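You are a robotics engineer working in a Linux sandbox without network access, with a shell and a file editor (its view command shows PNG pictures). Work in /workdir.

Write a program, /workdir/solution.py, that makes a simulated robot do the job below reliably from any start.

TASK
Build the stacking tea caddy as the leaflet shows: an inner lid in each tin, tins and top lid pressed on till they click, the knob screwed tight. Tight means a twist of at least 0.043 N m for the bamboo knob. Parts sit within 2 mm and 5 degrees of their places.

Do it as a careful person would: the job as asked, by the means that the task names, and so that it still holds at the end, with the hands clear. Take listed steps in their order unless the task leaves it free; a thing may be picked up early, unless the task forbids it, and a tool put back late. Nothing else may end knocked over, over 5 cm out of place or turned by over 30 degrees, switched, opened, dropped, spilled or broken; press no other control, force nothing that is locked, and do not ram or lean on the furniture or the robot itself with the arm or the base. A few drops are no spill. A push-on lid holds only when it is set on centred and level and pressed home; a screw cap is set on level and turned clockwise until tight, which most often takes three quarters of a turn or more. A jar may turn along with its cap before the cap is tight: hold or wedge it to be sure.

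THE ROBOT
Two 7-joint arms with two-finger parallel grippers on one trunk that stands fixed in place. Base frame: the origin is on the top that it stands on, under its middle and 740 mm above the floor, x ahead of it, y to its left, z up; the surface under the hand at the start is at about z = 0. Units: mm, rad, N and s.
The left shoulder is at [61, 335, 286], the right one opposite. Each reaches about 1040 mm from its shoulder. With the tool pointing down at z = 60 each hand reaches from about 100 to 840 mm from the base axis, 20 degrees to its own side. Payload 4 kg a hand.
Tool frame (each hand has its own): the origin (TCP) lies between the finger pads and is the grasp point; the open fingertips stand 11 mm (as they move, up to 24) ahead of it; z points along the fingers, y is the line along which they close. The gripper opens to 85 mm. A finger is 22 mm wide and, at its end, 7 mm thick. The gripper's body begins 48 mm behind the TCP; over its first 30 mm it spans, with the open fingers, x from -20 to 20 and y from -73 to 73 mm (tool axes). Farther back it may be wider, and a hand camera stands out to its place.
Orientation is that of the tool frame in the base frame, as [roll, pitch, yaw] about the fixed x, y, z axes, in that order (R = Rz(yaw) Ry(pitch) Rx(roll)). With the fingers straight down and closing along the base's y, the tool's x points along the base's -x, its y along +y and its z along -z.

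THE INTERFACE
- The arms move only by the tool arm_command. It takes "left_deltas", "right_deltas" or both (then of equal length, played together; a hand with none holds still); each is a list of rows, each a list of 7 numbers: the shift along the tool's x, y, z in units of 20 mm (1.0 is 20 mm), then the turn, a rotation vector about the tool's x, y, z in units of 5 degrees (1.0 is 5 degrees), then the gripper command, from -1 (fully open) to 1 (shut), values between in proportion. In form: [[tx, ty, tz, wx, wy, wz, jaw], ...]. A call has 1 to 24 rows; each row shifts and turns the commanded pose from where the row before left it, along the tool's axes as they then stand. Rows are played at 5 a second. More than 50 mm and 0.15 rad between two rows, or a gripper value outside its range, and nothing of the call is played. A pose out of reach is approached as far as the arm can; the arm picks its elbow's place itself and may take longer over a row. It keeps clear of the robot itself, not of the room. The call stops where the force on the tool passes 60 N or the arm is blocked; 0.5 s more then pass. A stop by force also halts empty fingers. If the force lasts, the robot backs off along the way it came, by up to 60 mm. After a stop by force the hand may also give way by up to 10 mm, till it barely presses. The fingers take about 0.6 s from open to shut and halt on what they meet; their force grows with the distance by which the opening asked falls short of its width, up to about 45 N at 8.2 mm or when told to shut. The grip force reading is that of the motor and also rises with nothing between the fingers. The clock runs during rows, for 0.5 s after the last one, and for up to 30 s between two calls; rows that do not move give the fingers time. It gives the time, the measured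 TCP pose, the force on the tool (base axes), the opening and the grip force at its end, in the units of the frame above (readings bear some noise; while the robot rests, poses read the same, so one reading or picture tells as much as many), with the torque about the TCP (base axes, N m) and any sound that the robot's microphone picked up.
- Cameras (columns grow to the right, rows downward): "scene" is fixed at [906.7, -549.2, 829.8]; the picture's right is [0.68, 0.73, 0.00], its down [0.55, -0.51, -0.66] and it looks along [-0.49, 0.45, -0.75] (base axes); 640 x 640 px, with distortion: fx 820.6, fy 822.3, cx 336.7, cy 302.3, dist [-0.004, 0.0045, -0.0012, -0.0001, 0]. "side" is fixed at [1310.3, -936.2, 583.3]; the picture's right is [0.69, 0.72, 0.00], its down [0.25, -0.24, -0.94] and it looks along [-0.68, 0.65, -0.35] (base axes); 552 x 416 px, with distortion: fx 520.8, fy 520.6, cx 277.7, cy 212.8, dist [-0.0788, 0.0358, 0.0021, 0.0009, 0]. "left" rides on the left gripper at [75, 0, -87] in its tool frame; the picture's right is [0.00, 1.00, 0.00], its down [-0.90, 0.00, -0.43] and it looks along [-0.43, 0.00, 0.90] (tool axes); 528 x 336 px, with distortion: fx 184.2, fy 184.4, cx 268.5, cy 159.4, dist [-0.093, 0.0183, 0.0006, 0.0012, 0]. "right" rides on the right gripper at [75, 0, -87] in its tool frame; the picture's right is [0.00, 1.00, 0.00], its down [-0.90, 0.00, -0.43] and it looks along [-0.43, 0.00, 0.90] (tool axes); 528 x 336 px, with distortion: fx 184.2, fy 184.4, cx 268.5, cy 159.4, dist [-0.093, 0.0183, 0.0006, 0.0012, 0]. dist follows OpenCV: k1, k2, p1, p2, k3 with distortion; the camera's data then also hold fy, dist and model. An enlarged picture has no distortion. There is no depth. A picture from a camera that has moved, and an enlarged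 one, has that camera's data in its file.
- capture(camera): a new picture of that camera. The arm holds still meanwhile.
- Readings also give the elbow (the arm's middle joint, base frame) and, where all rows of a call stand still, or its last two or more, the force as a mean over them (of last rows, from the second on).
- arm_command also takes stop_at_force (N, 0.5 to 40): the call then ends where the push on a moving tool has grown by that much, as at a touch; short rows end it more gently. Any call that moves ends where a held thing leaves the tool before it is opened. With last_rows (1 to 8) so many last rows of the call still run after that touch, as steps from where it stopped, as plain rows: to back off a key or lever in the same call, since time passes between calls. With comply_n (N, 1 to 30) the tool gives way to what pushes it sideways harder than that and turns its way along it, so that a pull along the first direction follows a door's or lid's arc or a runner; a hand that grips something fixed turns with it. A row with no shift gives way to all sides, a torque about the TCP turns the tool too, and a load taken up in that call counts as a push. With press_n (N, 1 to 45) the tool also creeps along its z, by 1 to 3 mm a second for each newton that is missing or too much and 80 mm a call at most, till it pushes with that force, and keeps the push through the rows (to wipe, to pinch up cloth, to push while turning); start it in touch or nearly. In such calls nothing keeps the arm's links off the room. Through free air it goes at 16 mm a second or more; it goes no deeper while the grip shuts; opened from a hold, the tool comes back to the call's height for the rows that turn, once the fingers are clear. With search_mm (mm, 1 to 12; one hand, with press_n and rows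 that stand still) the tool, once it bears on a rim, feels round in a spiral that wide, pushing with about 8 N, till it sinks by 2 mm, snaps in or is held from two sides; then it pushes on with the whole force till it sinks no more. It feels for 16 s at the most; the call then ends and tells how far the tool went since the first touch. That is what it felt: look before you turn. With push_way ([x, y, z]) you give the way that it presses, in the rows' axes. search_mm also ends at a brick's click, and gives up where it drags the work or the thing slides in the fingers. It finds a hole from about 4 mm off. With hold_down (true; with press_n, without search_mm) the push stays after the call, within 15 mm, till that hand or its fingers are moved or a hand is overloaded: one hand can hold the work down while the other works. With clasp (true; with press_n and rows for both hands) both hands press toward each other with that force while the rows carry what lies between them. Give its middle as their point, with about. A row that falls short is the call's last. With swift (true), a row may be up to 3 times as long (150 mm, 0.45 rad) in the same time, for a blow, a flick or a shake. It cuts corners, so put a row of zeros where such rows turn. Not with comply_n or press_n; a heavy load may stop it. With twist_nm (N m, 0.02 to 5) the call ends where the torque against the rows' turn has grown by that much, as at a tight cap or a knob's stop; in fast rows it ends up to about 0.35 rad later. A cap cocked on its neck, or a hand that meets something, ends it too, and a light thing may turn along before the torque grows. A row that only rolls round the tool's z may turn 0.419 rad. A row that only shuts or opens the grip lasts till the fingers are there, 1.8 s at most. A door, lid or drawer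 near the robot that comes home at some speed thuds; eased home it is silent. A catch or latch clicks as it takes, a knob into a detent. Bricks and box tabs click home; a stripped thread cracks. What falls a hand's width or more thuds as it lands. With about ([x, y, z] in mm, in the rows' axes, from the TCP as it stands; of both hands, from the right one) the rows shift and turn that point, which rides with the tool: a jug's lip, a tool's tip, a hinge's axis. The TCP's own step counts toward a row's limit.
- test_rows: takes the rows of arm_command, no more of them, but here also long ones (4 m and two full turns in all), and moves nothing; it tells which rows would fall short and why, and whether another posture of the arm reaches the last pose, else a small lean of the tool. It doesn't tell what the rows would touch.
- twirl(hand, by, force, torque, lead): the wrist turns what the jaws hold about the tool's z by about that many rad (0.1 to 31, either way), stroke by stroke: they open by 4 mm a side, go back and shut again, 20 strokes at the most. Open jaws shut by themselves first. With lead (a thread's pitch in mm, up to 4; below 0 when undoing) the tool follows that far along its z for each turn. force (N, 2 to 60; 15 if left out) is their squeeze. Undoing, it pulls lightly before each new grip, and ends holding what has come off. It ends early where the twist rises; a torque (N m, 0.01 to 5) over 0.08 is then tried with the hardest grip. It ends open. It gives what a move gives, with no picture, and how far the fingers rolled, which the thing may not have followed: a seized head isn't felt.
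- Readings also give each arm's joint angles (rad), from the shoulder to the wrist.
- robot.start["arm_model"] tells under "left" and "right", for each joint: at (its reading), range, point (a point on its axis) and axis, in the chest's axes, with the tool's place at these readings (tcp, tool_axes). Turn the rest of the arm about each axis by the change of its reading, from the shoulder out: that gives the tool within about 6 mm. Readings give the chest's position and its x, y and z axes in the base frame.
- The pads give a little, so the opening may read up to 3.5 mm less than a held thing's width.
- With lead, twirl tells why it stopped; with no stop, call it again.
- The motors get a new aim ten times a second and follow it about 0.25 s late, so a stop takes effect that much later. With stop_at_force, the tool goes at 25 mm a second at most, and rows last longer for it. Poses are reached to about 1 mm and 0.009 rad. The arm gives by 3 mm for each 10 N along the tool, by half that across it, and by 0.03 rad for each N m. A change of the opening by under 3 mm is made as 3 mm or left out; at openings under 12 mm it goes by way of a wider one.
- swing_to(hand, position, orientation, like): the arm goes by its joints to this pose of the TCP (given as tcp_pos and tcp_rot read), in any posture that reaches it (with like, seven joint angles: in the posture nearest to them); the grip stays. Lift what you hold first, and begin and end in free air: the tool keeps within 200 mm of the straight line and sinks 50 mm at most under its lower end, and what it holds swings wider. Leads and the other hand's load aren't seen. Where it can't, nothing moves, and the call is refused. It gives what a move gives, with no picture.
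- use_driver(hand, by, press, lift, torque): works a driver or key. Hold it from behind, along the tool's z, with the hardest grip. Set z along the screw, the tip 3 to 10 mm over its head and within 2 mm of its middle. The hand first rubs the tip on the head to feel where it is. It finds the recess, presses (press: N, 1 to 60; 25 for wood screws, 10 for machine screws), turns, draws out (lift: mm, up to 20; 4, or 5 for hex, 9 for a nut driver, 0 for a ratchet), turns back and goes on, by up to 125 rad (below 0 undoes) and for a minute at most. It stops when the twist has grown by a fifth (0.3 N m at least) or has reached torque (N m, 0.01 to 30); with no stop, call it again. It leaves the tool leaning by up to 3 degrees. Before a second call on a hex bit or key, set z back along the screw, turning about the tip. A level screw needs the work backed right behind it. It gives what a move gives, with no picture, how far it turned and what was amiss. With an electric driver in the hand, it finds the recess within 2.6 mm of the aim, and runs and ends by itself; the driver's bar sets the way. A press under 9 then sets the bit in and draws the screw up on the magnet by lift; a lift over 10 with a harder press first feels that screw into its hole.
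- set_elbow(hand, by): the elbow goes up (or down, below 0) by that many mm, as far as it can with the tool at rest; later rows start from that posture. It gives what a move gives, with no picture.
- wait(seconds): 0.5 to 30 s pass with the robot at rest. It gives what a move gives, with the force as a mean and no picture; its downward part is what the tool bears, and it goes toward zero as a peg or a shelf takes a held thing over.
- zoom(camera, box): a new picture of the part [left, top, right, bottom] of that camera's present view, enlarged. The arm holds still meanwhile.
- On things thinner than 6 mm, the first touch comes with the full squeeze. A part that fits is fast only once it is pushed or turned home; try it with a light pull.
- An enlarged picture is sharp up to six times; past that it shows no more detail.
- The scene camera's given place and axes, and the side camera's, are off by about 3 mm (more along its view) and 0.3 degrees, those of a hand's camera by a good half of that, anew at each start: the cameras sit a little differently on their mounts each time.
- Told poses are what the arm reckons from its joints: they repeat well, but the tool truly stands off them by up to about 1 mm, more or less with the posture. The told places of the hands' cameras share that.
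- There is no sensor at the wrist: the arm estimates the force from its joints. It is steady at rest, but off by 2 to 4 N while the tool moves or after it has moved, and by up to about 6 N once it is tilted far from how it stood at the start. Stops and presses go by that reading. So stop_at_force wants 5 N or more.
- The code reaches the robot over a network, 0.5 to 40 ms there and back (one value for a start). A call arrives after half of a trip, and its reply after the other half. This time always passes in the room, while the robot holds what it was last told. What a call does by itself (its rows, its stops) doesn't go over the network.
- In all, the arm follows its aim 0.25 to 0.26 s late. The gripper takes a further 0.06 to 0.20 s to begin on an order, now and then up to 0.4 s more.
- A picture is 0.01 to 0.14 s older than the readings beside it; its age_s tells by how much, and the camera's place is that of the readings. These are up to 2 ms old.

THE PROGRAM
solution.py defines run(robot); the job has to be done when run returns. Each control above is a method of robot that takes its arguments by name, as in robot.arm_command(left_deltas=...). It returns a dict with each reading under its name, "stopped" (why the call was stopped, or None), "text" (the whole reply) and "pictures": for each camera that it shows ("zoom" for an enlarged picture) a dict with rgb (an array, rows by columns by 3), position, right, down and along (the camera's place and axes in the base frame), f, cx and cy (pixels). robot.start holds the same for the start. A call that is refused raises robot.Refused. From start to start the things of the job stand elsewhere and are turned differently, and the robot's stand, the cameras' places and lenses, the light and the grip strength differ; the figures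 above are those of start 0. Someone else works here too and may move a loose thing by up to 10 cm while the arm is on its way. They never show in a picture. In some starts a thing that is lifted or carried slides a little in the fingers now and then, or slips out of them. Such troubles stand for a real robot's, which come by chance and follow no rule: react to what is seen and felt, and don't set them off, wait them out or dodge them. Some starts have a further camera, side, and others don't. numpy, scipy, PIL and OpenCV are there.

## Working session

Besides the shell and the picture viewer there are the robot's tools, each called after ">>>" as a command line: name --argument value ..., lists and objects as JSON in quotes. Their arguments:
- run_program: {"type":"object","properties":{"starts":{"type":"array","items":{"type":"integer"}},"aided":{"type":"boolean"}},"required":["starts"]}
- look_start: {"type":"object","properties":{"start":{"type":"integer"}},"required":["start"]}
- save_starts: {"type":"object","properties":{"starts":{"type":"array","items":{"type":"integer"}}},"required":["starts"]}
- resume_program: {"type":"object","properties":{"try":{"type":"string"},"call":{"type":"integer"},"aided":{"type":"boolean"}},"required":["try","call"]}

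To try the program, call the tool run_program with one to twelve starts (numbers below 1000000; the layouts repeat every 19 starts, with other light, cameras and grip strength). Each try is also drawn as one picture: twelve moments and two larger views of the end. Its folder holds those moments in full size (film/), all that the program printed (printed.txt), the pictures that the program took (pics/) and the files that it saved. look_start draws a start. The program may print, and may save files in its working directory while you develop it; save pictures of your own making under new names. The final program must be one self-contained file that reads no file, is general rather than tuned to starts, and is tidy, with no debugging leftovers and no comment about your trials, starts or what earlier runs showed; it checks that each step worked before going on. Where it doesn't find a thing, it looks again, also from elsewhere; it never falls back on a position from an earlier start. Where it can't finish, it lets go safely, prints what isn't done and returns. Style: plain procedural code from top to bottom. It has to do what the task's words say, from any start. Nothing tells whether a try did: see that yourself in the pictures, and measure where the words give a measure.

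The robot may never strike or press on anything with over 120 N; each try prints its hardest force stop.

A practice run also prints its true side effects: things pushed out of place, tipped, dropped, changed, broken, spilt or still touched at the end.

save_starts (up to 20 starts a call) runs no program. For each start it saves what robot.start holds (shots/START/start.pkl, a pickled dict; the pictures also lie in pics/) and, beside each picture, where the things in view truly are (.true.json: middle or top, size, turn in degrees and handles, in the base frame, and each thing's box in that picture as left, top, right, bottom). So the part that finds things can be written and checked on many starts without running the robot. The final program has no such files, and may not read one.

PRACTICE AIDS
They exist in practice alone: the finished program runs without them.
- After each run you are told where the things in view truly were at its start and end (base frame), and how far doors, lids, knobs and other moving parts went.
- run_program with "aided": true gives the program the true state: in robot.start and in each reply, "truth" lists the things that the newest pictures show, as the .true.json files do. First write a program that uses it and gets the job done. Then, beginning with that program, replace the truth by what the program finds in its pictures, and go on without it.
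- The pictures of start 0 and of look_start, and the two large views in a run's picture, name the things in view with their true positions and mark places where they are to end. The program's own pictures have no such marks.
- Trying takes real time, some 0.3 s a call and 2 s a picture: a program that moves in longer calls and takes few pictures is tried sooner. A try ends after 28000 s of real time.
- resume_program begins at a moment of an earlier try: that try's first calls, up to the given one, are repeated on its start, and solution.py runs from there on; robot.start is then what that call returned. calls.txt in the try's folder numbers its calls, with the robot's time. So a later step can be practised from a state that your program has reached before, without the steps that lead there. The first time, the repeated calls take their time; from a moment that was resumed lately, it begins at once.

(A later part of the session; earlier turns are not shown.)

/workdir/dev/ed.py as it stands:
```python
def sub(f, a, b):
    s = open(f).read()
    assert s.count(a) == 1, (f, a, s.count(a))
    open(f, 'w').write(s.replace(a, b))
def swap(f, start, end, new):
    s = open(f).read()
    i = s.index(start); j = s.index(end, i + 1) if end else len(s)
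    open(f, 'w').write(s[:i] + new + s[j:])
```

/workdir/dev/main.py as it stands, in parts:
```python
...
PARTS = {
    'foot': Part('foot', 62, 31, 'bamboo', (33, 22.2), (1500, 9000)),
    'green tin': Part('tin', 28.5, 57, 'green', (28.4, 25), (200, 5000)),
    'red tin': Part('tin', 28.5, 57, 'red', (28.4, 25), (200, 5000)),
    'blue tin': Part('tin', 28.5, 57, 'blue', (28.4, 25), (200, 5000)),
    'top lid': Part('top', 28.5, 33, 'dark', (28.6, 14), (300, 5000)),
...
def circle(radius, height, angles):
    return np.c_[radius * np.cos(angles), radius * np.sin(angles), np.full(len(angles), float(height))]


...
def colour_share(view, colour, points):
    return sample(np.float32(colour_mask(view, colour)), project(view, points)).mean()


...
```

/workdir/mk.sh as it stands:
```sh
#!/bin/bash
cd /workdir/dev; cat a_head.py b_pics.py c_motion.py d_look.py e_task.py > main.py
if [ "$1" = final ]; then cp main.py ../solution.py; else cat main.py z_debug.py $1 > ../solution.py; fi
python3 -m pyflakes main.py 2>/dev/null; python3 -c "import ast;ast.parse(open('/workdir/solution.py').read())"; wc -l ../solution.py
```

```bash
cd /workdir; cat dev/c_motion.py
```

```text
# ---------------------------------------------------------------- moving

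def call(control, **arguments):
    """Use one of the robot's controls, keep its readings, and count the joints that click shut or pop open."""
    try:
        reply = getattr(job['robot'], control)(**arguments)
    except job['robot'].Refused as refusal:
        raise Trouble(f'{control} was refused: {refusal}')
    if 'clock' in reply:
        job['now'] = reply
    for line in reply['text'].splitlines():
        if line.startswith('heard'):
            job['clicks'] += line.count('snap') - line.count('pop')
    return reply


def wrap(angle):
    return (angle + np.pi) % (2 * np.pi) - np.pi


def frame(heading, tilt):
    return Rotation.from_euler('ZY', [heading, -tilt]).as_matrix() @ np.diag([1.0, -1, -1])


def tool(hand):
    """The measured position and axes of the tool."""
    now = job['now']
    return np.array(now[hand + '_tcp_pos'], float), Rotation.from_euler('xyz', now[hand + '_tcp_rot']).as_matrix()


def force(hand):
    now = job['now']
    return np.array(now.get(hand + '_mean force', now[hand + '_force']), float)


def width(hand):
    return job['now'][hand + '_gripper_width']


def fingertip(opening):
    """How far the fingertips stand ahead of the TCP."""
    return 24 - 13 * (opening / 85) ** 2.6


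def shoulder(hand):
    return np.array([60, 330.0 * SIDE[hand], 286])


def outward(hand, point):
    """The heading away from the shoulder, at which the wrist is in the middle of its range."""
    return np.arctan2(point[1] - shoulder(hand)[1], point[0] - shoulder(hand)[0])


def joints(hand):
    return np.array(job['now'][hand + '_joint angles'])


def adopt_pose(hand):
    """Take the measured pose as the commanded one. The wrist's last joint tells how far the heading is wound up."""
    position, axes = tool(hand)
    wound = outward(hand, position) - SIDE[hand] * joints(hand)[6] * (joints(hand)[5] > 0)
    heading = wound + wrap(np.arctan2(axes[0, 1], -axes[1, 1]) - wound)
    arms[hand].update(position=position, axes=axes, heading=heading, tilt=np.arctan2(axes[2, 0], -axes[2, 2]))


def wrist(position, heading, tilt):
    return position - 309 * frame(heading, tilt)[:, 2]


def stretch(hand, pose):
    return np.linalg.norm(wrist(*pose) - shoulder(hand))


def reaches(hand, position, heading, tilt):
    """Whether the arm gets there with its elbow up and room to spare in its elbow and wrist."""
    joint = wrist(position, heading, tilt)
    distance, bearing = np.linalg.norm(joint - shoulder(hand)), outward(hand, joint)
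    if not 265 < distance < 718 or abs(heading - bearing) > 2.4:
        return False
    pitch = np.arcsin((joint - shoulder(hand))[2] / distance)
    pitch -= np.arccos((314 ** 2 + distance ** 2 - 421 ** 2) / (2 * 314 * distance))
    return circle(np.cos(pitch), np.sin(pitch), [bearing])[0] @ frame(heading, tilt)[:, 2] > np.cos(1.9)


def play(hand, rows, **options):
    """Play the rows. Gives 'touched', 'done', or 'cut' if the call ended as open fingers came off something."""
    short = False
    for first in range(0, len(rows), 24):
        reply = call('arm_command', **{hand + '_deltas': rows[first:first + 24]}, **options)
        short = short or 'out of reach' in reply['text']
        if reply['stopped'] and 'as much as was asked' in reply['text']:
            return 'touched'
        if reply['stopped']:
            adopt_pose(hand)
            if arms[hand]['opening'] > 0 and 'left the tool' in reply['text']:
                return 'cut'
            raise Trouble(reply['stopped'])
    position, axes = tool(hand)
    if short and max(np.linalg.norm(position - arms[hand]['position']),
                     100 * np.linalg.norm(axes - arms[hand]['axes'])) > 6:
        adopt_pose(hand)
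        raise Trouble('a pose was out of reach')
    return 'done'


def grip_row(hand):
    return [0, 0, 0, 0, 0, 0, 1 - 2 * arms[hand]['opening'] / 85]


def grip(hand, opening):
    arms[hand]['opening'] = opening
    play(hand, [grip_row(hand)])


def follow(hand, poses, step=35, turn=0.13, loaded=False, **options):
    """Go through the poses and come to rest; True if a touch stopped it. Unless the hand is loaded, its offset
    at rest is averaged into the commanded pose, so that later moves make up for it."""
    arm, rows = arms[hand], []
    start, start_axes = arm['position'], arm['axes']
    for position, heading, tilt in poses:
        shift, swing = position - arm['position'], np.array([heading - arm['heading'], tilt - arm['tilt']])
        count = int(max(1, np.ceil(np.linalg.norm(shift) / step), np.ceil(np.linalg.norm(swing) / turn)))
        for left in range(count - 1, -1, -1):
            axes = frame(*([heading, tilt] - swing * left / count))
            rotation = np.degrees(Rotation.from_matrix(arm['axes'].T @ axes).as_rotvec())
            rows.append([*map(float, np.r_[shift / count @ arm['axes'] / 20, rotation / 5]), grip_row(hand)[6]])
            arm['axes'] = axes
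        arm.update(position=np.array(position, float), heading=heading, tilt=tilt)
    outcome = play(hand, rows + [grip_row(hand)] * (0 if options else 2), **options)
    position, axes = tool(hand)
    if outcome == 'cut':
        return follow(hand, poses, step, turn, loaded, **options)
    if outcome == 'touched' and len(poses) > 1:
        adopt_pose(hand)
    elif outcome == 'touched':
        way = (arm['position'] - start) / np.linalg.norm(arm['position'] - start)
        arm['position'] = start + way * ((position - start) @ way)
    elif not loaded and not options:
        arm['position'] = arm['position'] + 0.6 * (position - arm['position'])
        if Rotation.from_matrix(start_axes.T @ arm['axes']).magnitude() > 0.05:
            arm['axes'] = Rotation.from_matrix([axes, arm['axes']]).mean([0.3, 0.7]).as_matrix()
    return outcome == 'touched'


def move(hand, position, **options):
    return follow(hand, [(position, arms[hand]['heading'], arms[hand]['tilt'])], **options)


def carrying(point, goal, heading, tilt):
    """The pose of the hand that brings a point of the tool's frame to the goal."""
    return goal - frame(heading, tilt) @ point, heading, tilt


def feel(hand, position, step=3):
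    """Go straight to the position unless something is touched first; True if it was."""
    return move(hand, position, step=step, stop_at_force=7)


def settle(hand, position):
    """Come down to the position in steps. The arm ignores a small correction unless it is part of a longer move."""
    for rise in (9, 4.5, 0):
        move(hand, position + rise * UP)


def caddy_height():
    return max(base + PARTS[name].height for name, base in STEPS[:job['done']]) + 4


def gate(hand):
    """The pose high beside the caddy by which the hand comes to the work and leaves it."""
    position = np.r_[0.5 * (job['axis'][hand][:2] + [380, 150 * SIDE[hand]]), 335]
    return position, outward(hand, position), 0


def travel(hand, position, heading, tilt, hanging=20):
    """Go to a pose low over the loose parts and high over the caddy. The load hangs that far below the TCP."""
    arm = arms[hand]
    if arm['parked']:
        park(OTHER[hand])
        arm['parked'] = False
        follow(hand, [gate(hand)])
    start = np.r_[arm['position'], arm['heading'], arm['tilt']]
    end = np.r_[position, heading, tilt]
    poses = []
    for share in np.linspace(0, 1, int(np.linalg.norm(end[:2] - start[:2]) / 30) + 2):
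        pose = start + share * (end - start)
        beyond = max(0, np.linalg.norm(pose[:2] - job['axis'][hand][:2]) - 170)
        lowest = max(80, caddy_height() + 35 - 1.5 * beyond) + hanging
        point = np.r_[pose[:2], max(pose[2], lowest)]
        tilts = pose[4] + np.radians(sorted(range(-50, 51, 5), key=abs))
        poses.append((point, pose[3], next((way for way in tilts if reaches(hand, point, pose[3], way)), pose[4])))
    follow(hand, poses + [(position, heading, tilt)])


def park(hand):
    """Take the hand up and out to its own side, clear of the work, and bring its arm back to the usual posture."""
    arm = arms[hand]
    if arm['parked']:
        return
    if arm['position'][2] < 330 and job['axis']:
        travel(hand, *gate(hand))
    position = np.array([290, 550.0 * SIDE[hand], 390])
    heading = outward(hand, position)
    follow(hand, [(np.r_[arm['position'][:2], max(arm['position'][2], 335)], arm['heading'], arm['tilt']),
                  (position, heading, 0)])
    arm['parked'] = True
    for rise in (0, 50, 100):
        if np.abs(joints(hand) - USUAL_POSTURE).max() > 0.4:
            with suppress(Trouble):
                call('swing_to', hand=hand, position=(position + rise * UP).tolist(), like=USUAL_POSTURE.tolist(),
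                     orientation=Rotation.from_matrix(frame(heading, 0)).as_euler('xyz').tolist())
                adopt_pose(hand)
                break


def touch_top(hand, opening, level):
    """Lower the fingertips onto the caddy. Gives how far above the level they meet it."""
    grip(hand, opening)
    touch = job['axis'][hand] + UP * (level + fingertip(opening))
    settle(hand, touch + 12 * UP)
    arms[hand]['idle force'] = force(hand)
    feel(hand, touch - 4 * UP)
    return tool(hand)[0][2] - touch[2]


def clicks_missing():
    """How many joints of the caddy, as far as it is built, have not been heard to shut."""
    return sum(PARTS[name].shape in ('tin', 'top') for name, _ in STEPS[:job['done']]) - job['clicks']


def press(hand):
    """Push down, giving way sideways, until all joints are shut or the push reaches 50 N; then lift off."""
    arm = arms[hand]
    start = arm['position']
    down = -circle(0.25, 1, [outward(hand, start)])[0]
    for _ in range(18):
        load = force(hand) - arm['idle force']
        if clicks_missing() <= 0 or load[2] > 50:
            break
        move(hand, arm['position'] + 2.4 * down + np.clip(0.3 * load, -1, 1) * [1, 1, 0], loaded=True)
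    move(hand, start + 3 * UP, step=4, loaded=True)
    move(hand, start + 45 * UP)
```

```bash
cd /workdir; cat dev/d_look.py
```

```text
# ---------------------------------------------------------------- looking

def as_view(picture, camera):
    """A picture with its camera's data as arrays, and a hand camera's place put right by its calibration."""
    view = {key: np.array(value, float) if isinstance(value, list) else value for key, value in picture.items()}
    if camera in arms:
        view['position'] = view['position'] + tool(camera)[1] @ arms[camera]['mount error']
    return dict(view, edges={}, grey=job['grey'].get(camera), steep=camera in arms)


def capture(camera):
    view = as_view(call('capture', camera=camera)['pictures'][camera], camera)
    view['grey'] = job['grey'][camera] = table_colour(view)
    return view


def zoom(camera, centre, radius):
    """An enlarged picture of what lies within the radius of a point."""
    wide = dict(job['cameras'][camera])
    if camera in arms:
        position, axes = tool(camera)
        wide.update({key: axes @ wide[key] for key in ('right', 'down', 'along')})
        wide['position'] = position + axes @ wide['position']
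    size = np.array(wide['rgb'].shape[1::-1])
    half = max(16, radius * wide['f'] / np.linalg.norm(centre - wide['position']))
    pixel = np.clip(project(wide, centre), 8, size - 8)
    box = [*np.maximum(pixel - half, 0), *np.minimum(pixel + half, size)]
    return as_view(call('zoom', camera=camera, box=[int(edge) for edge in box])['pictures']['zoom'], camera)


def spot(camera, wide, name, count, near=None):
    """Add up to count more of that part to the loose parts: guessed in a wide picture, confirmed in a zoom."""
    guesses = [recognise(wide, name, place, PARTS[name].radius + 6) for place in patches(wide, name)
               if near is None or np.linalg.norm(place[:2] - near[:2]) < 160]
    for guess in sorted(guesses, key=lambda seen: -seen.match)[:count + 3]:
        centre = middle(name, guess)
        taken = [middle(*loose) for loose in job['loose']] + list(job['axis'].values())
        if count and guess.match > 0.15 and all(np.linalg.norm(centre[:2] - other[:2]) > 32 for other in taken):
            seen = recognise(zoom(camera, centre, PARTS[name].radius * 1.3 + 22), name, centre, 8)
            if seen.match > GOOD_MATCH:
                job['loose'].append((name, seen))
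                count -= 1


def known(name):
    return [seen for other, seen in job['loose'] if other == name]


def forget(seen):
    job['loose'] = [loose for loose in job['loose'] if loose[1] is not seen]


def to_fetch():
    return [name for name, _ in STEPS[job['done']:]]


def survey(wanted):
    """Look for the parts still to be put on until the wanted ones are known: with the fixed cameras, then with
    the hands from above."""
    lookouts = [(camera, None) for camera in job['cameras'] if camera not in arms]
    lookouts += [(hand, x) for x in (450, 250, 620) for hand in SIDE]
    for camera, x in lookouts:
        if all(len(known(name)) >= wanted.count(name) for name in wanted):
            break
        for hand in SIDE:
            park(hand)
        if x:
            arms[camera].update(parked=False, opening=85)
            follow(camera, [(np.array([x, 260.0 * SIDE[camera], 350]), SIDE[camera] * np.pi / 2, -0.3)])
        wide = capture(camera)
        for name in PARTS:
            if len(known(name)) < to_fetch().count(name):
                spot(camera, wide, name, to_fetch().count(name) - len(known(name)))


def find(name):
    survey([name])
    if not known(name):
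        raise Trouble(f'the {name} is nowhere to be seen')
    return known(name)[0]


def fit_on_stack(view, name, origin):
    """The part on top of the caddy. An inner lid that isn't clearly level may be cocked in the tin's mouth."""
    part, flat = PARTS[name], np.eye(3)[:2]
    ray = origin + UP * part.height * 0.7 - view['position']
    ray /= np.linalg.norm(ray)
    seen = fit(view, part.shape, origin, np.eye(3), freedom([*5 * flat, 6 * ray]))
    seen = fit(view, part.shape, seen.origin, seen.axes, freedom([*2 * flat, 3 * ray], 0.1 * flat))
    if name != 'inner lid':
        return seen
    fits = [fit(view, part.shape, origin + 2 * UP, np.eye(3), freedom([*2.5 * flat, 3 * ray], 0.35 * flat))]
    for yaw, lean in product(range(0, 360, 30), [25, 40] if max(seen.match, fits[0].match) < 0.52 else []):
        axes = Rotation.from_euler('ZY', [yaw, lean], degrees=True).as_matrix()
        cocked = fit(view, part.shape, origin + 9 * UP - 6 * axes[:, 2], axes, freedom([*6 * flat, 4 * ray]))
        fits.append(fit(view, part.shape, cocked.origin, axes, freedom([*1.5 * flat, 2 * ray], 0.14 * flat)))
    cocked = max(fits, key=lambda other: other.match)
    return cocked if cocked.match > seen.match + 0.03 else seen


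def look_at_stack(hand, name, base, turn=0):
    """Hover over the caddy and measure the part on top, which should have its underside at that height."""
    part = PARTS[name]
    origin = np.r_[job['axis'][hand][:2], base]
    travel(hand, np.r_[origin[:2], caddy_height() + 52], outward(hand, origin) + turn, 0)
    if arms[hand]['opening'] < 70:
        grip(hand, 73)
    return fit_on_stack(zoom(hand, origin + UP * part.height * 0.7, part.radius * 0.9 + 20), name, origin)


def depth_error(hand, point, axis, excess):
    """A picture tells distance least well: the shift along the camera's ray that explains an excess along an axis."""
    position, axes = tool(hand)
    ray = point - position - axes @ job['cameras'][hand]['position']
    return ray * excess / (ray @ axis)


def axis_point(name, seen):
    """The point of a part's axis near its top, which the pictures fix best."""
    return seen.origin + seen.axes[:, 2] * PARTS[name].height * 0.75


def calibrate(hand):
    """Look at the foot from three sides: that tells where it is and how the camera sits on this hand."""
    place = job['axis'][hand]
    travel(hand, np.r_[place[:2], 170], outward(hand, place), 0)
    wide = capture(hand)
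    nearby = [recognise(wide, 'foot', patch, 25) for patch in patches(wide, 'foot')]
    best = max(nearby, key=lambda seen: seen.match, default=None)
    if best is None or best.match < 0.25:
        raise Trouble('the foot is not where it was seen')
    job['axis'][hand] = best.origin
    equations, places = [], []
    for turn in (-1.5, 1.5, 0):
        seen = look_at_stack(hand, 'foot', 0, turn)
        if seen.match < GOOD_MATCH:
            raise Trouble('the foot does not show clearly')
        equations.append(np.c_[np.eye(3)[:, :2], -tool(hand)[1]])
        places.append(axis_point('foot', seen) - UP * PARTS['foot'].height * 0.75)
    solution = np.linalg.lstsq(np.vstack(equations), np.concatenate(places), rcond=None)[0]
    job['axis'][hand] = np.r_[solution[:2], 0]
    arms[hand]['mount error'] = arms[hand]['mount error'] + solution[2:]


def relative(seen, position, axes):
    """A part's pose in the frame of a tool that stands at this position with these axes."""
    return Seen(seen.match, (seen.origin - position) @ axes, axes.T @ seen.axes)


def look_in_hand(hand, name, held):
    """Measure how the part lies in the fingers. Like held, the answer is in the tool's frame."""
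    part = PARTS[name]
    position, axes = tool(hand)
    if abs(width(hand) - GRIPS[part.shape].width) > 4:
        raise Trouble(f'the {name} is not in the fingers')
    origin, turned = position + axes @ held.origin, axes @ held.axes
    view = zoom(hand, origin + turned[:, 2] * part.height * 0.6, part.radius + part.height * 0.3 + 12)

    def behind_fingers(points):
        eye = (view['position'] - position) @ axes
        rays = (points - view['position']) @ axes
        shares = np.minimum((np.array([[11], [0], [-11]]) - eye[0]) / rays[:, 0], 1)
        crossings = eye + shares[..., None] * rays
        inside = (crossings[..., 0] < 11.5) & (crossings[..., 2] < fingertip(width(hand)) + 1)
        return (inside & (abs(crossings[..., 1]) > width(hand) / 2 - 1)).any(0)

    fits = [fit(view, part.shape, origin, turned, freedom((axes * spans).T, [axes[:, 1] * pitch]), behind_fingers)
            for spans, pitch in (([2.5, 1.5, 2.5], 0.05), ([7, 1.5, 9], 0.3))]
    seen = fits[1] if fits[1].match > fits[0].match + 0.03 else fits[0]
    if seen.match < 0.2:
        raise Trouble(f'the {name} does not show in the fingers')
    slide = (seen.origin - origin) @ axes[:, 2]
    if abs(slide) < 3.5:
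        seen = seen._replace(origin=seen.origin - depth_error(hand, axis_point(name, seen), axes[:, 2], slide))
    return relative(seen, position, axes)
```

```bash
cd /workdir; cat dev/e_task.py
```

```text
# ---------------------------------------------------------------- choosing a grasp

def hand_points(opening):
    """Points on the outside of a hand, in the tool's frame: those of its fingers, and those of its body, camera
    and wrist."""
    half, tip = opening / 2, fingertip(opening)
    boxes = [((-11, 11), (half, half + 8), (-10, tip)), ((-14, 14), (half, half + 28), (-35, -10)),
             ((-20, 20), (0, 74), (-90, -35)), ((-55, 105), (0, 25), (-120, -82)), ((-45, 90), (0, 45), (-170, -135)),
             ((-45, 45), (0, 45), (-250, -190)), ((-55, 55), (0, 55), (-350, -280))]
    points = [np.stack(np.meshgrid(*[np.linspace(*side, 3) for side in box]), -1).reshape(-1, 3) for box in boxes]
    return [np.vstack([*group, np.vstack(group) * [1, -1, 1]]) for group in (points[:2], points[2:])]


def pose_cost(hand, pose, opening, posts):
    """How awkward a pose is: a turned or tilted wrist, a wrist low beside the work where other things may stand,
    and small gaps to the table, the robot and upright posts (x, y, radius, height)."""
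    position, heading, tilt = pose
    fingers, body = (position + points @ frame(heading, tilt).T for points in hand_points(opening))
    points = np.vstack([fingers, body])
    posts = np.array(posts + [(0, 0, 70, 900), (60, 330, 55, 900), (60, -330, 55, 900)])
    aside = np.linalg.norm(points[:, None, :2] - posts[:, :2], axis=2) - posts[:, 2]
    gap = min(np.maximum(aside, points[:, 2:] - posts[:, 3]).min(), 3 * (body[:, 2].min() - 3))
    x, y, z = wrist(*pose)
    astray = max(0, min(abs(y) - 130, x - 200, 290 - z))
    return (4 * abs(heading - outward(hand, position)) + 30 * abs(tilt) + 1.5 * astray
            + 6 * max(0, 8 - gap) + 0.7 * max(0, 25 - gap))


def posts_except(seen):
    """The loose parts other than this one, as posts."""
    return [(*middle(name, other)[:2], PARTS[name].radius, PARTS[name].height)
            for name, other in job['loose'] if other is not seen]


def upright_pose(held, origin, heading):
    """The pose of the hand that stands the held part upright on the origin."""
    return carrying(held.origin, origin, heading, np.arctan2(held.axes[0, 2], -held.axes[2, 2]))


def placing_heading(hand, name, held, base):
    """The best heading at which to set the held part on the caddy, with its cost."""
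    origin = np.r_[job['axis'][hand][:2], base]
    choices = [(np.inf, None)]
    for turn in np.radians([0, 30, -30, 60, -60, 90, -90]):
        position, heading, tilt = pose = upright_pose(held, origin, outward(hand, origin) + turn)
        if all(reaches(hand, position + rise * UP, heading, tilt) for rise in (0, 60)):
            choices.append((pose_cost(hand, pose, GRIPS[PARTS[name].shape].opening, posts_except(None)), heading))
    return min(choices, key=lambda choice: choice[0])


def grip_for(name, seen):
    """An upturned inner lid is taken by its rim."""
    return GRIPS['rim' if name == 'inner lid' and seen.axes[2, 2] < 0 else PARTS[name].shape]


def grasp_pose(name, seen, heading, tilt):
    """The pose of the hand round the part, and the part's pose in the tool's frame."""
    how, axes = grip_for(name, seen), frame(heading, tilt)
    position = seen.origin + seen.axes[:, 2] * how.level - axes[:, 2] * how.depth
    lowest = position[2] - fingertip(how.width) * np.cos(tilt) - 11 * abs(np.sin(tilt))
    position = position + UP * max(0, how.floor - lowest)
    return (position, heading, tilt), relative(seen, position, axes)


def obstacles(hand, seen):
    """Everything on the table but the part seen, as posts."""
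    return posts_except(seen) + [(*job['axis'][hand][:2], 29, caddy_height()), (*job['axis'][hand][:2], 62, 22)]


def grasps(name, seen, hands):
    """The grasps within reach as (cost, hand, pose, held), the cheapest first. The fingers close across the axis.
    A grasp costs more for each one like it that has failed."""
    axis, choices = seen.axes[:, 2], []
    for hand in hands:
        bearing = outward(hand, seen.origin)
        turns = np.radians(np.arange(-120, 121, 15))
        if abs(axis[2]) < 0.97:
            turns = wrap(np.arctan2(axis[1], axis[0]) - bearing + np.array([0, np.pi]))
        for tilt in np.radians([0, 10, 17, 24, 31, 38, -15, -25] + [45, 55, 62] * bool(axis[2] < 0.97)):
            for turn in turns:
                pose, held = grasp_pose(name, seen, bearing + turn, tilt)
                if all(reaches(hand, pose[0] + rise * UP, *pose[1:]) for rise in (0, 110)):
                    cost = pose_cost(hand, pose, grip_for(name, seen).opening, obstacles(hand, seen))
                    cost += 70 * sum(np.linalg.norm(frame(*pose[1:]) - axes) < 0.7 for axes in job['failed grasps'])
                    choices.append((cost + 6 * arms[hand]['parked'], hand, pose, held))
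    return sorted(choices, key=lambda choice: choice[0])


def free_spot(hand, seen, tilt):
    """The best pose at that tilt in which to put the part down with room around it, and its cost."""
    posts, choices = obstacles(hand, seen), [(np.inf, None)]
    for x, y in product(range(250, 701, 50), range(-100, 101, 40)):
        room = min(np.hypot(x - post[0], y - post[1]) - post[2] for post in posts)
        for turn in np.radians([0, 40, -40, 80, -80] if room > 50 else []):
            pose = np.array([x, y, 32.0]), outward(hand, (x, y)) + turn, tilt
            if all(reaches(hand, pose[0] + rise * UP, *pose[1:]) for rise in (0, 110)):
                strain = 0.3 * max(0, 110 - room) + 0.5 * max(0, stretch(hand, pose) - 600)
                choices.append((pose_cost(hand, pose, 73, posts) + strain, pose))
    return min(choices, key=lambda choice: choice[0])


def choose_grasp(name, seen, base, hands):
    """The hand, its pose round the part, and None if it can then set the part on the caddy. If no grasp allows
    that, the last is the pose in which to put the part down again, as near to upright as the hand can turn it."""
    options = grasps(name, seen, hands)
    direct = [option for option in options if option[3].axes[2, 2] < -0.2 and seen.axes[2, 2] > -0.5][:12]
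    choices = [(cost + placing_heading(hand, name, held, base)[0], hand, pose, None)
               for cost, hand, pose, held in direct]
    if seen.axes[2, 2] < 0.7 and all(choice[0] > 90 for choice in choices):
        for hand, tilt in product(hands, np.radians([-42, -30, -15, 0, 30, 45, 55, 62])):
            spot_cost, rest = free_spot(hand, seen, tilt)
            for cost, side, pose, held in options:
                lean = lean_of(frame(0, tilt) @ held.axes)
                if side == hand:
                    choices.append((cost + spot_cost + 100 * lean + 80 * (lean > np.pi / 2), hand, pose, rest))
    cost, *choice = min(choices, key=lambda choice: choice[0], default=[np.inf])
    if cost > (200 if seen.axes[2, 2] > 0.7 else 550):
        raise Trouble(f'no hand can get at the {name}')
    return choice


# ---------------------------------------------------------------- stacking

def sits_right(hand, name, base, proud, seen):
    """Whether the part seen on top of the caddy is level and at its height; if so it gives the caddy's axis."""
    point = axis_point(name, seen)
    rise = point[2] - PARTS[name].height * 0.75 - base
    if seen.match < GOOD_MATCH or lean_of(seen.axes) > 0.06 or not -4 < rise < 4 + 2 * proud:
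        return False
    job['axis'][hand] = (point - depth_error(hand, point, UP, 0 if proud else rise)) * [1, 1, 0]
    return True


def inspect(hand):
    """Look at the part that was put on last, from up to three sides. Gives whether it sits right, which measures
    the caddy's axis for this hand too, and the clearest sight of it."""
    name, base = STEPS[job['done'] - 1]
    proud = GRIPS[PARTS[name].shape].proud if name == 'knob' or clicks_missing() > 0 else 0
    sights = []
    for turn in (0, 0.6, -0.6):
        sights.append(look_at_stack(hand, name, base + proud / 2, turn))
        if sits_right(hand, name, base, proud, sights[-1]):
            return True, sights[-1]
    return False, max(sights, key=lambda seen: seen.match)


def check_stack(hand):
    if not inspect(hand)[0]:
        raise Trouble('the top of the caddy is no longer in its place')


def approach(name, base):
    """Bring the better hand over the part and measure it there; follow the part if it has been moved."""
    for _ in range(5):
        seen = find(name)
        hand, (position, heading, tilt), _ = choose_grasp(name, seen, base, SIDE)
        if arms[hand]['parked']:
            check_stack(hand)
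        arms[hand]['opening'] = grip_for(name, seen).opening
        travel(hand, position + 75 * UP - 15 * frame(heading, tilt)[:, 2], heading, tilt)
        centre = middle(name, seen)
        forget(seen)
        close = recognise(zoom(hand, centre, PARTS[name].radius * 1.3 + 32), name, centre, 16)
        if close.match > GOOD_MATCH:
            job['loose'].insert(0, (name, close))
            if np.linalg.norm(middle(name, close) - centre) < 25:
                return hand, close
        else:
            others = len(job['loose'])
            grip(hand, 85)
            spot(hand, capture(hand), name, 1, near=centre)
            job['loose'] = job['loose'][others:] + job['loose'][:others]
    raise Trouble(f'the {name} could not be found from close by')


def take(hand, name, seen, heading, tilt):
    """Come down on the part and close the fingers. Gives how the part should lie in them."""
    how = grip_for(name, seen)
    position = grasp_pose(name, seen, heading, tilt)[0][0]
    arms[hand]['opening'] = how.opening
    job['failed grasps'].append(frame(heading, tilt))
    travel(hand, position + 45 * (seen.axes[:, 2] if seen.axes[2, 2] > 0.7 else UP), heading, tilt)
    if feel(hand, position, step=8) and tool(hand)[0][2] > position[2] + 2:
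        raise Trouble(f'the fingers met something on their way to the {name}')
    grip(hand, 0)
    if abs(width(hand) - how.width) > 4:
        raise Trouble(f'the fingers did not close on the {name}')
    job['failed grasps'].clear()
    held = relative(seen, *tool(hand))
    return held._replace(origin=held.origin * [1, 0, 1])


def put_down(hand, name, held, position, heading, tilt):
    """Lower the held part until it touches the table, let it settle out of the fingers, and note where it is."""
    axes = frame(heading, tilt)
    origin = position + axes @ held.origin
    position = position + UP * (resting_height(PARTS[name].shape, axes @ held.axes) - origin[2])
    travel(hand, position + 30 * UP, heading, tilt, hanging=50)
    feel(hand, position - 2 * UP)
    grip(hand, min(85, width(hand) + 22))
    arms[hand]['taken from'] = None
    move(hand, arms[hand]['position'] + 70 * UP)
    job['loose'].insert(0, (name, Seen(0, origin * [1, 1, 0], np.eye(3))))
    if abs(joints(hand)[4]) > 1:
        park(hand)


def pick(name, base):
    """Take the part off the table, first turning it over if need be. Gives the hand and how the part lies in it."""
    for _ in range(4):
        hand, seen = approach(name, base)
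        _, pose, rest = choose_grasp(name, seen, base, [hand])
        forget(seen)
        held = take(hand, name, seen, *pose[1:])
        arms[hand]['taken from'] = pose
        if not rest:
            return hand, held
        put_down(hand, name, held, *rest)
    raise Trouble(f'the {name} does not come upright')


def take_off(hand, name, seen):
    """Take a part that sits wrong off the caddy and stand it on the table. An inner lid comes up with its high
    side first: pulled straight, it would jam."""
    low_side, lean = np.arctan2(seen.axes[1, 2], seen.axes[0, 2]), lean_of(seen.axes)
    bearing = outward(hand, seen.origin)
    heading = bearing + wrap(2 * (low_side - bearing)) / 2
    way = -np.sign(np.cos(heading - low_side))
    rest = free_spot(hand, seen, 0)[1]
    held = take(hand, name, seen, heading, way * lean)
    edge = seen.origin + circle(np.cos(lean), -np.sin(lean), [low_side])[0] * PARTS[name].radius
    point = (edge - arms[hand]['position']) @ arms[hand]['axes']
    tilt = way * (lean + 0.2 * (name == 'inner lid'))
    follow(hand, [carrying(point, edge + rise * UP, heading, tilt) for rise in (0, 25)], 4, 0.04)
    put_down(hand, name, held, *rest)


def line_up(hand, name, held, base):
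    """Hover with the part upright over the caddy, going by the camera. Gives how the part lies in the fingers."""
    hover = np.r_[job['axis'][hand][:2], caddy_height() + 35]
    heading = placing_heading(hand, name, held, base)[1]
    for _ in range(3):
        travel(hand, *upright_pose(held, hover, heading), hanging=np.linalg.norm(held.origin))
        held = look_in_hand(hand, name, held)
        if abs(upright_pose(held, hover, heading)[2] - arms[hand]['tilt']) < 0.035:
            break
    return held


def lower_level(hand, held, seat):
    """Lower a part straight onto its seat until it rests. True if it came all the way down."""
    goal = seat + 8 * UP - tool(hand)[1] @ (held.origin + 8 * held.axes[:, 2])
    settle(hand, goal + 12 * UP)
    feel(hand, goal - 5 * UP)
    return tool(hand)[0][2] < goal[2] + 2.5


def lower_edge_first(hand, held, seat, entry):
    """Tilt a part, dip its low edge past the tin's rim, slide it against the wall, and lay the part level. True if
    the edge got past the rim."""
    _, heading, tilt = upright_pose(held, seat, arms[hand]['heading'])
    lean = 0.25 if tilt < 0.1 else -0.25
    low_side = circle(-np.sign(lean), 0, [heading])[0]
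    edge = held.origin + entry.radius * low_side @ frame(heading, tilt)

    def pose(beyond, rise, leaning):
        return carrying(edge, seat + (entry.radius + beyond) * low_side + rise * UP, heading, tilt + leaning)

    follow(hand, [pose(entry.clear, entry.dip + 23, lean)])
    settle(hand, pose(entry.clear, entry.dip + 10, lean)[0])
    follow(hand, [pose(entry.clear, entry.dip, lean), pose(entry.push, entry.dip, lean),
                  pose(entry.push, entry.dip, 0), pose(entry.end, -0.5, 0)], 1.5, 0.035, stop_at_force=7)
    position, axes = tool(hand)
    return (position + axes @ edge - seat)[2] < entry.dip + 2


def set_on(hand, name, held, base):
    """Bring the part onto the caddy and let go. The foot and the stud are chamfered, so what goes on them is lowered
    level, and aimed a little aside if it lands on the rim."""
    how = GRIPS[PARTS[name].shape]
    seat = job['axis'][hand] + UP * (base + how.proud)
    if STEPS[job['done'] - 1][0] in ('foot', 'top lid'):
        down = False
        for aside in [np.zeros(3), *circle(1.1, 0, np.radians([0, 180, 60, 240, 120, 300])),
                      *circle(2.2, 0, np.radians(np.arange(0, 360, 40)))]:
            held = line_up(hand, name, held, base)
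            down = lower_level(hand, held, seat + aside)
            if down:
                break
    else:
        down = lower_edge_first(hand, line_up(hand, name, held, base), seat, PLUG if name == 'inner lid' else SKIRT)
    if not down:
        raise Trouble(f'the {name} did not go on')
    grip(hand, how.opening)
    arms[hand]['taken from'] = None


def press_home(hand, name, base):
    """Press on the part with the fingertips until all joints have clicked, or it is felt to be down. True if so."""
    opening, level = GRIPS[PARTS[name].shape].press
    for turn in (0, 1.2, -1.2):
        if clicks_missing() <= 0:
            break
        follow(hand, [(arms[hand]['position'], outward(hand, job['axis'][hand]) + turn, 0)])
        if touch_top(hand, opening, base + level) < HOME and turn:
            job['clicks'] += clicks_missing()
        press(hand)
    return clicks_missing() <= 0


def let_go(hand):
    """After a mishap: put back what the hand still holds, open the fingers and rise."""
    arm = arms[hand]
    if arm['parked']:
        return
    taken_from, arm['taken from'] = arm['taken from'], None
    with suppress(Trouble):
        if taken_from and width(hand) > 6:
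            travel(hand, taken_from[0] + 30 * UP, *taken_from[1:], hanging=50)
            feel(hand, taken_from[0] - 2 * UP)
    with suppress(Trouble):
        if arm['opening'] < width(hand) + 1:
            grip(hand, min(85, width(hand) + 13))
        move(hand, arm['position'] + 50 * UP)


def review(hand):
    """Look at the top of the caddy and press it home. A part that sits wrong or won't click is taken off again, and
    the step of a missing part counts as not done, down to a part that is in order."""
    for _ in range(12):
        name, base = STEPS[job['done'] - 1]
        right, seen = inspect(hand)
        loose = name in ('inner lid', 'knob')
        unpressed = not loose and clicks_missing() > 0
        if right and not unpressed:
            return
        if not loose and not unpressed:
            break
        try:
            if not (right and press_home(hand, name, base)):
                job['mishap'] = True
                if seen.match > SURE_MATCH:
                    print(f'The {name} does not sit right and is taken off.')
                    take_off(hand, name, seen)
                else:
                    job['done'] -= 1
        except Trouble as trouble:
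            print(f'{name}: {trouble}')
            let_go(hand)
    raise Trouble(f'the {name} does not sit right')


def add_part(name, base):
    """One try at a step of the leaflet."""
    try:
        hand, held = pick(name, base)
        set_on(hand, name, held, base)
    except Trouble as trouble:
        print(f'{name}: {trouble}')
        hand = min(SIDE, key=lambda side: arms[side]['parked'])
        let_go(hand)
    job['done'] += 1
    review(hand)
    if abs(joints(hand)[4]) > 1:
        park(hand)


# ---------------------------------------------------------------- screwing

def holding_pose(hand, base):
    """A grip on the top lid from the hand's own side, with the camera below, that leaves room above the knob."""
    tilt = np.radians(-62)
    for heading in SIDE[hand] * np.radians([90, 75, 60, 45]):
        position = job['axis'][hand] + UP * (base + 15.5) - 12 * frame(heading, tilt)[:, 2]
        if stretch(hand, (position, heading, tilt)) > 320:
            break
    return position, heading, tilt


def turn_knob(turner, heading, base):
    """Turn the knob clockwise in short strokes, until both wrists feel the twist with which the fingers slip."""
    how, holder = GRIPS['knob'], OTHER[turner]

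    def twist():
        return (job['now'][turner + '_wrist_torque'][2] - job['now'][holder + '_wrist_torque'][2]) / 2

    check_stack(turner)
    position = job['axis'][turner] + UP * (base + 13 + fingertip(how.width))
    arms[turner]['opening'] = how.width + 12
    follow(turner, [(arms[turner]['position'], heading + 0.35, 0)])
    if feel(turner, position + 13 * UP, step=8):
        raise Trouble('the turning hand met something')
    settle(turner, position)
    twists = [0] * 9
    for stroke in range(90):
        grip(turner, how.width - (4.5 if stroke < 62 else 9))
        if abs(width(turner) - how.width) > 3.5:
            raise Trouble('the fingers did not close on the knob')
        follow(turner, [(position - 2 * UP, heading - 0.25 - 0.05 * (2 * stroke % 5), 0)], turn=0.14, loaded=True)
        loaded = twist()
        grip(turner, how.width + 9)
        twists = twists[1:] + [loaded - twist()]
        if min(np.median(twists), twists[-1]) > TIGHT:
            return
        follow(turner, [(position, heading + 0.35, 0)], turn=0.14, loaded=True)
    raise Trouble('the knob did not come tight')


def screw_knob(lid_base, knob_base):
    """One hand holds the top lid while the other turns the knob; both let go whatever happens. Gives the holder."""
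    holder = 'left' if job['axis']['left'][1] > 0 else 'right'
    turner = OTHER[holder]
    check_stack(holder)
    position, heading, tilt = holding_pose(holder, lid_base)
    back = -55 * frame(heading, tilt)[:, 2]
    arms[holder]['opening'] = 85
    follow(holder, [(position + 2 * back + 55 * UP, heading, tilt), (position + back, heading, tilt)])
    try:
        if feel(holder, position, step=8):
            raise Trouble('the holding hand met something')
        grip(holder, 0)
        if abs(width(holder) - GRIPS['top'].width) > 4:
            raise Trouble('the fingers did not close on the top lid')
        arms[turner]['parked'] = False
        follow(turner, [gate(turner)])
        turn_knob(turner, heading, knob_base)
    finally:
        let_go(turner)
        with suppress(Trouble):
            park(turner)
        grip(holder, 85)
        follow(holder, [(position + back, heading, tilt), (position + 2 * back + 55 * UP, heading, tilt),
                        (position + 2 * back + 85 * UP, heading, 0)])
    return holder


def tighten(lid_base, knob_base):
    """Screw the knob on, then feel that it is down on the lid, and press shut any joint that has popped open."""
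    for _ in range(3):
        try:
            hand = screw_knob(lid_base, knob_base)
        except Trouble as trouble:
            print(f'knob: {trouble}')
            for hand in SIDE:
                park(hand)
            continue
        check_stack(hand)
        if not press_home(hand, 'top lid', lid_base):
            raise Trouble('a joint has popped open and does not click again')
        if touch_top(hand, 14, knob_base + PARTS['knob'].height) < 2:
            return
    raise Trouble('the knob could not be screwed tight')


# ---------------------------------------------------------------- the job

def prepare(robot):
    """Clear the view, find the parts, and calibrate both hand cameras on the foot."""
    job.update(robot=robot, now=robot.start, done=0, clicks=0, mishap=False, loose=[], axis={}, grey={}, cameras={})
    job['failed grasps'] = []
    for hand in SIDE:
        arms[hand] = {'opening': 85, 'parked': False, 'mount error': np.zeros(3), 'taken from': None}
        adopt_pose(hand)
    for camera, picture in robot.start['pictures'].items():
        view = job['cameras'][camera] = as_view(picture, camera)
        if camera in arms:
            position, axes = tool(camera)
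            view.update({key: view[key] @ axes for key in ('right', 'down', 'along')})
            view['position'] = (view['position'] - position) @ axes
    survey(to_fetch())
    foot = find('foot')
    forget(foot)
    job.update(done=1, axis={hand: foot.origin for hand in SIDE})
    for hand in SIDE:
        calibrate(hand)


def run(robot):
    try:
        prepare(robot)
        for _ in range(len(STEPS) + 14):
            if to_fetch():
                add_part(*STEPS[job['done']])
        if to_fetch():
            raise Trouble(f'the {to_fetch()[0]} could not be put on')
        tighten(STEPS[-2][1], STEPS[-1][1])
        print('The caddy is built.')
    except Trouble as trouble:
        print(f'Stopped: {trouble}. Still to be put on: {", ".join(to_fetch()) or "nothing"}. The knob is not tight.')
        for hand in SIDE:
            let_go(hand)
    for hand in SIDE:
        with suppress(Trouble):
            park(hand)
```

```bash
cd /workdir; cat dev/z_debug.py dev/t13.py dev/x16.py dev/ed.py; ls runs | tail -30; ls runs/073_start2019 | head -50
```

```text
import time as _time, pickle as _pickle
np.set_printoptions(precision=1, suppress=True, linewidth=200)
_T = {'truth': []}
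import builtins as _b
def _log(*a):
    with open('log.txt', 'a') as f: _b.print('[%d %.0f]' % (_T.get('n', 0), job['now']['clock']), *a, file=f)
def print(*a):
    _log('PRINT', *a); _b.print('[%d]' % _T.get('n', 0), *[x.replace('; the commanded pose is now the measured one', '') if isinstance(x, str) else x for x in a])
def _nm(n): return 'foot' if 'foot' in n else 'knob' if 'knob' in n else n.replace('stacking ', '')
def _true(name, c):
    L = [t for t in _T['truth'] if _nm(t['name']) == name]
    if not L: return ''
    t = min(L, key=lambda t: np.linalg.norm(c - t['centre']))
    return 'err %s tilt %s' % (c - t['centre'], t['tilt'])
_call = call
def call(control, **a):
    if control == 'swing_to': _log('  swing', a['hand'], job['now'][a['hand'] + '_joint angles'])
    r = _call(control, **a); _T['n'] = _T.get('n', 0) + 1
    if control == 'capture': _log('capture', a['camera'])
    if 'truth' in r and control in ('zoom', 'capture'): _T['truth'] = r['truth']
    if 'truth' in r and control in ('zoom', 'capture'):
        odd = [(t['name'], int(t['centre'][2]), t['tilt']) for t in r['truth'] if t['tilt'] > 1 and t['name'] != 'leaflet']
        lids = sum(t['name'] == 'inner lid' for t in r['truth'])
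        if odd != _T.get('odd', []): _log('  ODD', odd)
        _T['odd'] = odd; _T['lids'] = lids
    for l in r['text'].splitlines():
        if l.startswith('heard') and l != 'heard: snap': print(l)
        if l.startswith('heard') or 'out of reach' in l or (l.startswith('stopped') and 'as much as' not in l): _log('  !!', l[:300])
    return r
def _ang(s): return round(float(np.degrees(np.arccos(np.clip(s.axes[2, 2], -1, 1)))), 1)
_recognise = recognise
def recognise(view, name, place, span):
    s = _recognise(view, name, place, span)
    if 'dist' not in view: _log('  see', name, 'm %.2f' % s.match, middle(name, s), 'tilt', _ang(s), _true(name, middle(name, s)))
    return s
_las = look_at_stack
def look_at_stack(hand, name, base, turn=0):
    s = _las(hand, name, base, turn)
    _log('  stack', hand, name, 'm %.2f' % s.match, axis_point(name, s) - UP * (PARTS[name].height * .75 + base), 'tilt', _ang(s), _true(name, middle(name, s)), 'J', joints(hand)[[2, 4, 5]])
    return s
_lih = look_in_hand
def look_in_hand(hand, name, held):
    s = _lih(hand, name, held); p, R = tool(hand)
    _log('  held', name, 'm %.2f' % s.match, 'moved', s.origin - held.origin, 'pitch', round(float(np.degrees(s.axes[0, 2] - held.axes[0, 2])), 1), 'w', width(hand), _true(name, p + R @ middle(name, s)))
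    return s
_cg = choose_grasp
def choose_grasp(name, seen, base, hands):
    h, p, r = _cg(name, seen, base, hands)
    f = lambda p: '%s turn %.0f tilt %.0f' % (p[0], np.degrees(p[1] - outward(h, p[0])), np.degrees(p[2])) if p else ''
    if len(hands) == 1: _log('GRASP', name, h, f(p), 'REST ' + f(r) if r else '')
    return h, p, r
_feel = feel
def feel(hand, position, step=3):
    t = _feel(hand, position, step)
    if t or step == 3: _log('  feel', t, tool(hand)[0] - position, 'F', force(hand))
    return t
_press = press
def press(hand):
    n = _T['n']; t = _press(hand); _log('  press steps', _T['n'] - n - 2, 'clicks', job['clicks'], 'z', tool(hand)[0][2], 'w', width(hand)); return t
_cal = calibrate
def calibrate(hand):
    _cal(hand); _log('CAL', hand, job['axis'][hand], arms[hand]['mount error'])
_grip = grip
def grip(hand, opening):
    tw = lambda: (job['now'][hand + '_wrist_torque'][2] - job['now'][OTHER[hand] + '_wrist_torque'][2]) / 2
    b = tw(); _grip(hand, opening)
    if opening == 37: _T.setdefault('tw', []).append(int(round(100 * (b - tw()))))
def _save(tag):
    j = {k: v for k, v in job.items() if k not in ('robot', 'now')}
    j['cameras'] = {c: dict(v, rgb=np.zeros(v['rgb'].shape, np.uint8), edges={}) for c, v in job['cameras'].items()}
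    j['loose'] = [(n, tuple(s)) for n, s in job['loose']]
    import zlib
    open('state_%d_%s.bin' % (_T['n'], tag.replace(' ', '_')), 'wb').write(zlib.compress(_pickle.dumps((j, arms, {k: v for k, v in job['now'].items() if k != 'pictures'}, _T['n']))))
def _load(robot, blob):
    import zlib, base64
    j, a, now, _T['n'] = _pickle.loads(zlib.decompress(base64.b64decode(blob)))
    j['loose'] = [(n, Seen(*s)) for n, s in j['loose']]
    job['mishap'] = False; job['failed grasps'] = []; job.update(j, robot=robot, now=now); arms.update(a)
_ap = add_part
def add_part(name, base):
    _save(name + str(base)); return _ap(name, base)
_sk = screw_knob
def screw_knob(*a):
    _save('screw'); return _sk(*a)
_run = run
def run(robot):
    t = _time.process_time()
    try: _run(robot)
    finally:
        _log('END twists', len(_T.get('tw', [])), *_T.get('tw', []), 'clicks', job['clicks'], 'cpu %.0f' % (_time.process_time() - t))
        print('strokes', len(_T.get('tw', [])), *_T.get('tw', [])[-10:], 'odd', _T.get('odd'), _T.get('lids'))
_tt = touch_top
def touch_top(hand, opening, level):
    r = _tt(hand, opening, level); _log('  TOUCH', opening, level, 'proud %.1f' % r); return r
_lef = lower_edge_first
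def lower_edge_first(hand, held, seat, *a):
    r = _lef(hand, held, seat, *a); _log('  EDGE', a[0].radius, r, 'short %.1f' % (tool(hand)[0][2] - upright_pose(held, seat, arms[hand]['heading'])[0][2]), 'F', force(hand), bool(job['now']['stopped'])); return r
import sys, time, glob, re, zlib, pickle; sys.path.insert(0, '/workdir/dev')
import main as m, numpy as np, json, cv2
np.set_printoptions(precision=1, suppress=True)
R = '/workdir/runs/073_start2019/'
j, a, now, _ = pickle.loads(zlib.decompress(open('/workdir/runs/064_start2019/state_99_red_tin70.bin', 'rb').read()))
pics = sorted(glob.glob(R + 'pics/*_zoom.png'))
calls = [int(l.split()[0]) for l in open(R + 'calls.txt') if l.split()[-1] == 'zoom' and int(l.split()[0]) > 127]
pics = pics[1:]
P = dict(zip(calls, pics))
for n, turn, base, tag in [(186, 0, 73, 11), (201, 0, 73, None), (203, .6, 73, None), (283, 0, 121, None), (285, .6, 121, None), (287, -.6, 121, None), (306, 0, 121, 44), (308, .6, 121, 44), (310, -.6, 121, 44), (342, 0, 121, 40), (344, .6, 121, 40), (346, -.6, 121, 40), (481, 0, 121, 31), (483, .6, 121, 31), (485, -.6, 121, 31), (570, -.6, 121, 31)]:
    p = P[n + 28][:-4]
    d = json.load(open(p + '.json')); v = {k: np.array(x, float) if isinstance(x, list) else x for k, x in d.items()}
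    v['rgb'] = cv2.imread(p + '.png')[:, :, ::-1].copy(); v.update(edges={})
    o = np.array([519.8, -50, base]); v['position'] = v['position'] + m.frame(m.outward('right', o) + turn, 0) @ a['right']['mount error']
    t = time.time(); s = m.fit_on_stack(v, 'inner lid', o)
    print(n, p[-8:], 'true', tag, 'm %.2f' % s.match, m.middle('inner lid', s), 'lean %.0f' % np.degrees(m.lean_of(s.axes)), 'dir %.0f' % np.degrees(np.arctan2(s.axes[1, 2], s.axes[0, 2])), '%.1fs' % (time.time() - t))
    v['grey'] = j['grey']['right']; v['steep'] = True
    pts = s.origin + np.vstack([m.circle(3.5, 16.4, np.arange(0, 6.2, .5)), m.circle(0, 16.4, [0])]) @ s.axes.T
    ring = s.origin + m.circle(15, 1.2, np.arange(0, 6.2, .3)) @ s.axes.T
    print('      knob', np.round(100 * m.sample(v['rgb'], m.project(v, pts)).mean() / v['grey'].mean()), 'dark %.2f' % m.colour_share(v, 'dark', pts), 'dish', np.round(100 * np.median(m.sample(v['rgb'], m.project(v, ring))) / v['grey'].mean()))
def run(robot):
    _load(robot, _BLOB)
    job['now'] = robot.start; job['done'] = 4; job['loose'] = [l for l in job['loose'] if l[0] != 'red tin']
    adopt_pose('right'); arms['right']['opening'] = 73
    def show(tag):
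        capture('scene'); capture('right'); print(tag, job['done'], [(t['name'][:1], t['centre'], t['tilt']) for t in _T['truth'] if np.linalg.norm(np.array(t['centre'][:2]) - job['axis']['right'][:2]) < 12 and t['centre'][2] > 60 or t['tilt'] > 1 and t['name'] != 'leaflet'])
    review('right'); show('review')
    while job['done'] < 4: add_part(*STEPS[job['done']]); show('add')
    l0 = lower_edge_first
    def bad1(hand, held, seat, entry):
        globals()['lower_edge_first'] = bad2
        return l0(hand, held, seat + circle(6, 0, [arms[hand]['heading'] + np.pi / 2])[0], entry)
    def bad2(hand, held, seat, entry):
        globals()['lower_edge_first'] = l0
        lower_level(hand, held, seat + circle(3, 0, [1.0])[0]); return True
    globals()['lower_edge_first'] = bad1
    while job['done'] < 5: add_part(*STEPS[job['done']]); show('add')
    for h in SIDE: park(h)
def sub(f, a, b):
    s = open(f).read()
    assert s.count(a) == 1, (f, a, s.count(a))
    open(f, 'w').write(s.replace(a, b))
def swap(f, start, end, new):
    s = open(f).read()
    i = s.index(start); j = s.index(end, i + 1) if end else len(s)
    open(f, 'w').write(s[:i] + new + s[j:])
053_start18
054_start16
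055_start16
056_start16
057_start16
058_start18
059_start16
060_start16
061_start16
062_start16
063_start16
064_start2014
064_start2015
064_start2016
064_start2017
064_start2018
064_start2019
064_start2020
064_start2021
064_start2022
064_start2023
065_start2019
066_start2019
067_start2019
068_start2019
069_start2019
070_start2019
071_start2019
072_start2019
073_start2019
calls.txt
film
film.png
log.txt
pics
printed.txt
solution.py
state_209_inner_lid73.bin
state_227_red_tin70.bin
state_264_inner_lid121.bin
state_291_inner_lid121.bin
state_314_inner_lid121.bin
state_350_inner_lid121.bin
state_393_inner_lid121.bin
state_436_inner_lid121.bin
state_489_inner_lid121.bin
state_532_inner_lid121.bin
```

```bash
cd /workdir/dev; cp -r ../dev ../dev_bak7; python3 - <<'E'
from ed import *
swap('d_look.py', "    cocked = max(fits, key=lambda other: other.match)\n    return cocked", "\n\ndef look_at_stack", """    knob_top = circle(3.5, PARTS[name].height, np.arange(0, 2 * np.pi, 0.5))
    seen, *fits = [other if colour_share(view, 'dark', other.origin + knob_top @ other.axes.T) > 0.4
                   else other._replace(match=0) for other in [seen, *fits]]
    cocked = max(fits, key=lambda other: other.match)
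    return cocked if cocked.match > seen.match + 0.03 else seen
""")
sub('d_look.py', '''An inner lid that isn't clearly level may be cocked in the tin's mouth."""''', '''An inner lid that isn't clearly level may be cocked in the tin's mouth; an
    empty tin has rings much like it, but no dark knob."""''')
E
cd ..; ./mk.sh; python3 dev/t13.py; grep -h "stack.*inner" runs/064_start20*/log.txt | awk '{print $8}' | sort | uniq -c; head -5 runs/064_start2014/calls.txt; ls runs/064_start2014/pics | head; ls runs/064_start2014
```

```text
1318 ../solution.py
      1 0.33
      1 0.36
      1 0.56
      1 0.57
      2 0.58
      4 0.60
      3 0.61
      3 0.62
      2 0.63
      7 0.64
      7 0.65
      5 0.66
      3 0.68
      1 0.69
1 5.3 s arm_command
2 8.1 s arm_command
3 13.4 s arm_command
4 16.1 s arm_command
5 19.0 s swing_to
000_left.json
000_left.png
000_right.json
000_right.png
000_scene.json
000_scene.png
000_side.json
000_side.png
009_scene.json
009_scene.png
calls.txt
film
film.png
log.txt
pics
printed.txt
solution.py
state_124_inner_lid121.bin
state_140_blue_tin118.bin
state_174_inner_lid169.bin
state_190_top_lid166.bin
state_220_knob189.bin
state_235_screw.bin
state_37_green_tin22.bin
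state_70_inner_lid73.bin
state_91_red_tin70.binTraceback (most recent call last):
  File "/workdir/dev/t13.py", line 15, in <module>
    t = time.time(); s = m.fit_on_stack(v, 'inner lid', o)
                         ~~~~~~~~~~~~~~^^^^^^^^^^^^^^^^^^^
  File "/workdir/dev/main.py", line 643, in fit_on_stack
    seen, *fits = [other if colour_share(view, 'dark', other.origin + knob_top @ other.axes.T) > 0.4
                            ~~~~~~~~~~~~^^^^^^^^^^^^^^^^^^^^^^^^^^^^^^^^^^^^^^^^^^^^^^^^^^^^^^
  File "/workdir/dev/main.py", line 239, in colour_share
    return sample(np.float32(colour_mask(view, colour)), project(view, points)).mean()
                             ~~~~~~~~~~~^^^^^^^^^^^^^^
  File "/workdir/dev/main.py", line 221, in colour_mask
    r, g, b = (smooth / view['grey'] + 0.03).transpose(2, 0, 1)
                        ~~~~^^^^^^^^
KeyError: 'grey'
```

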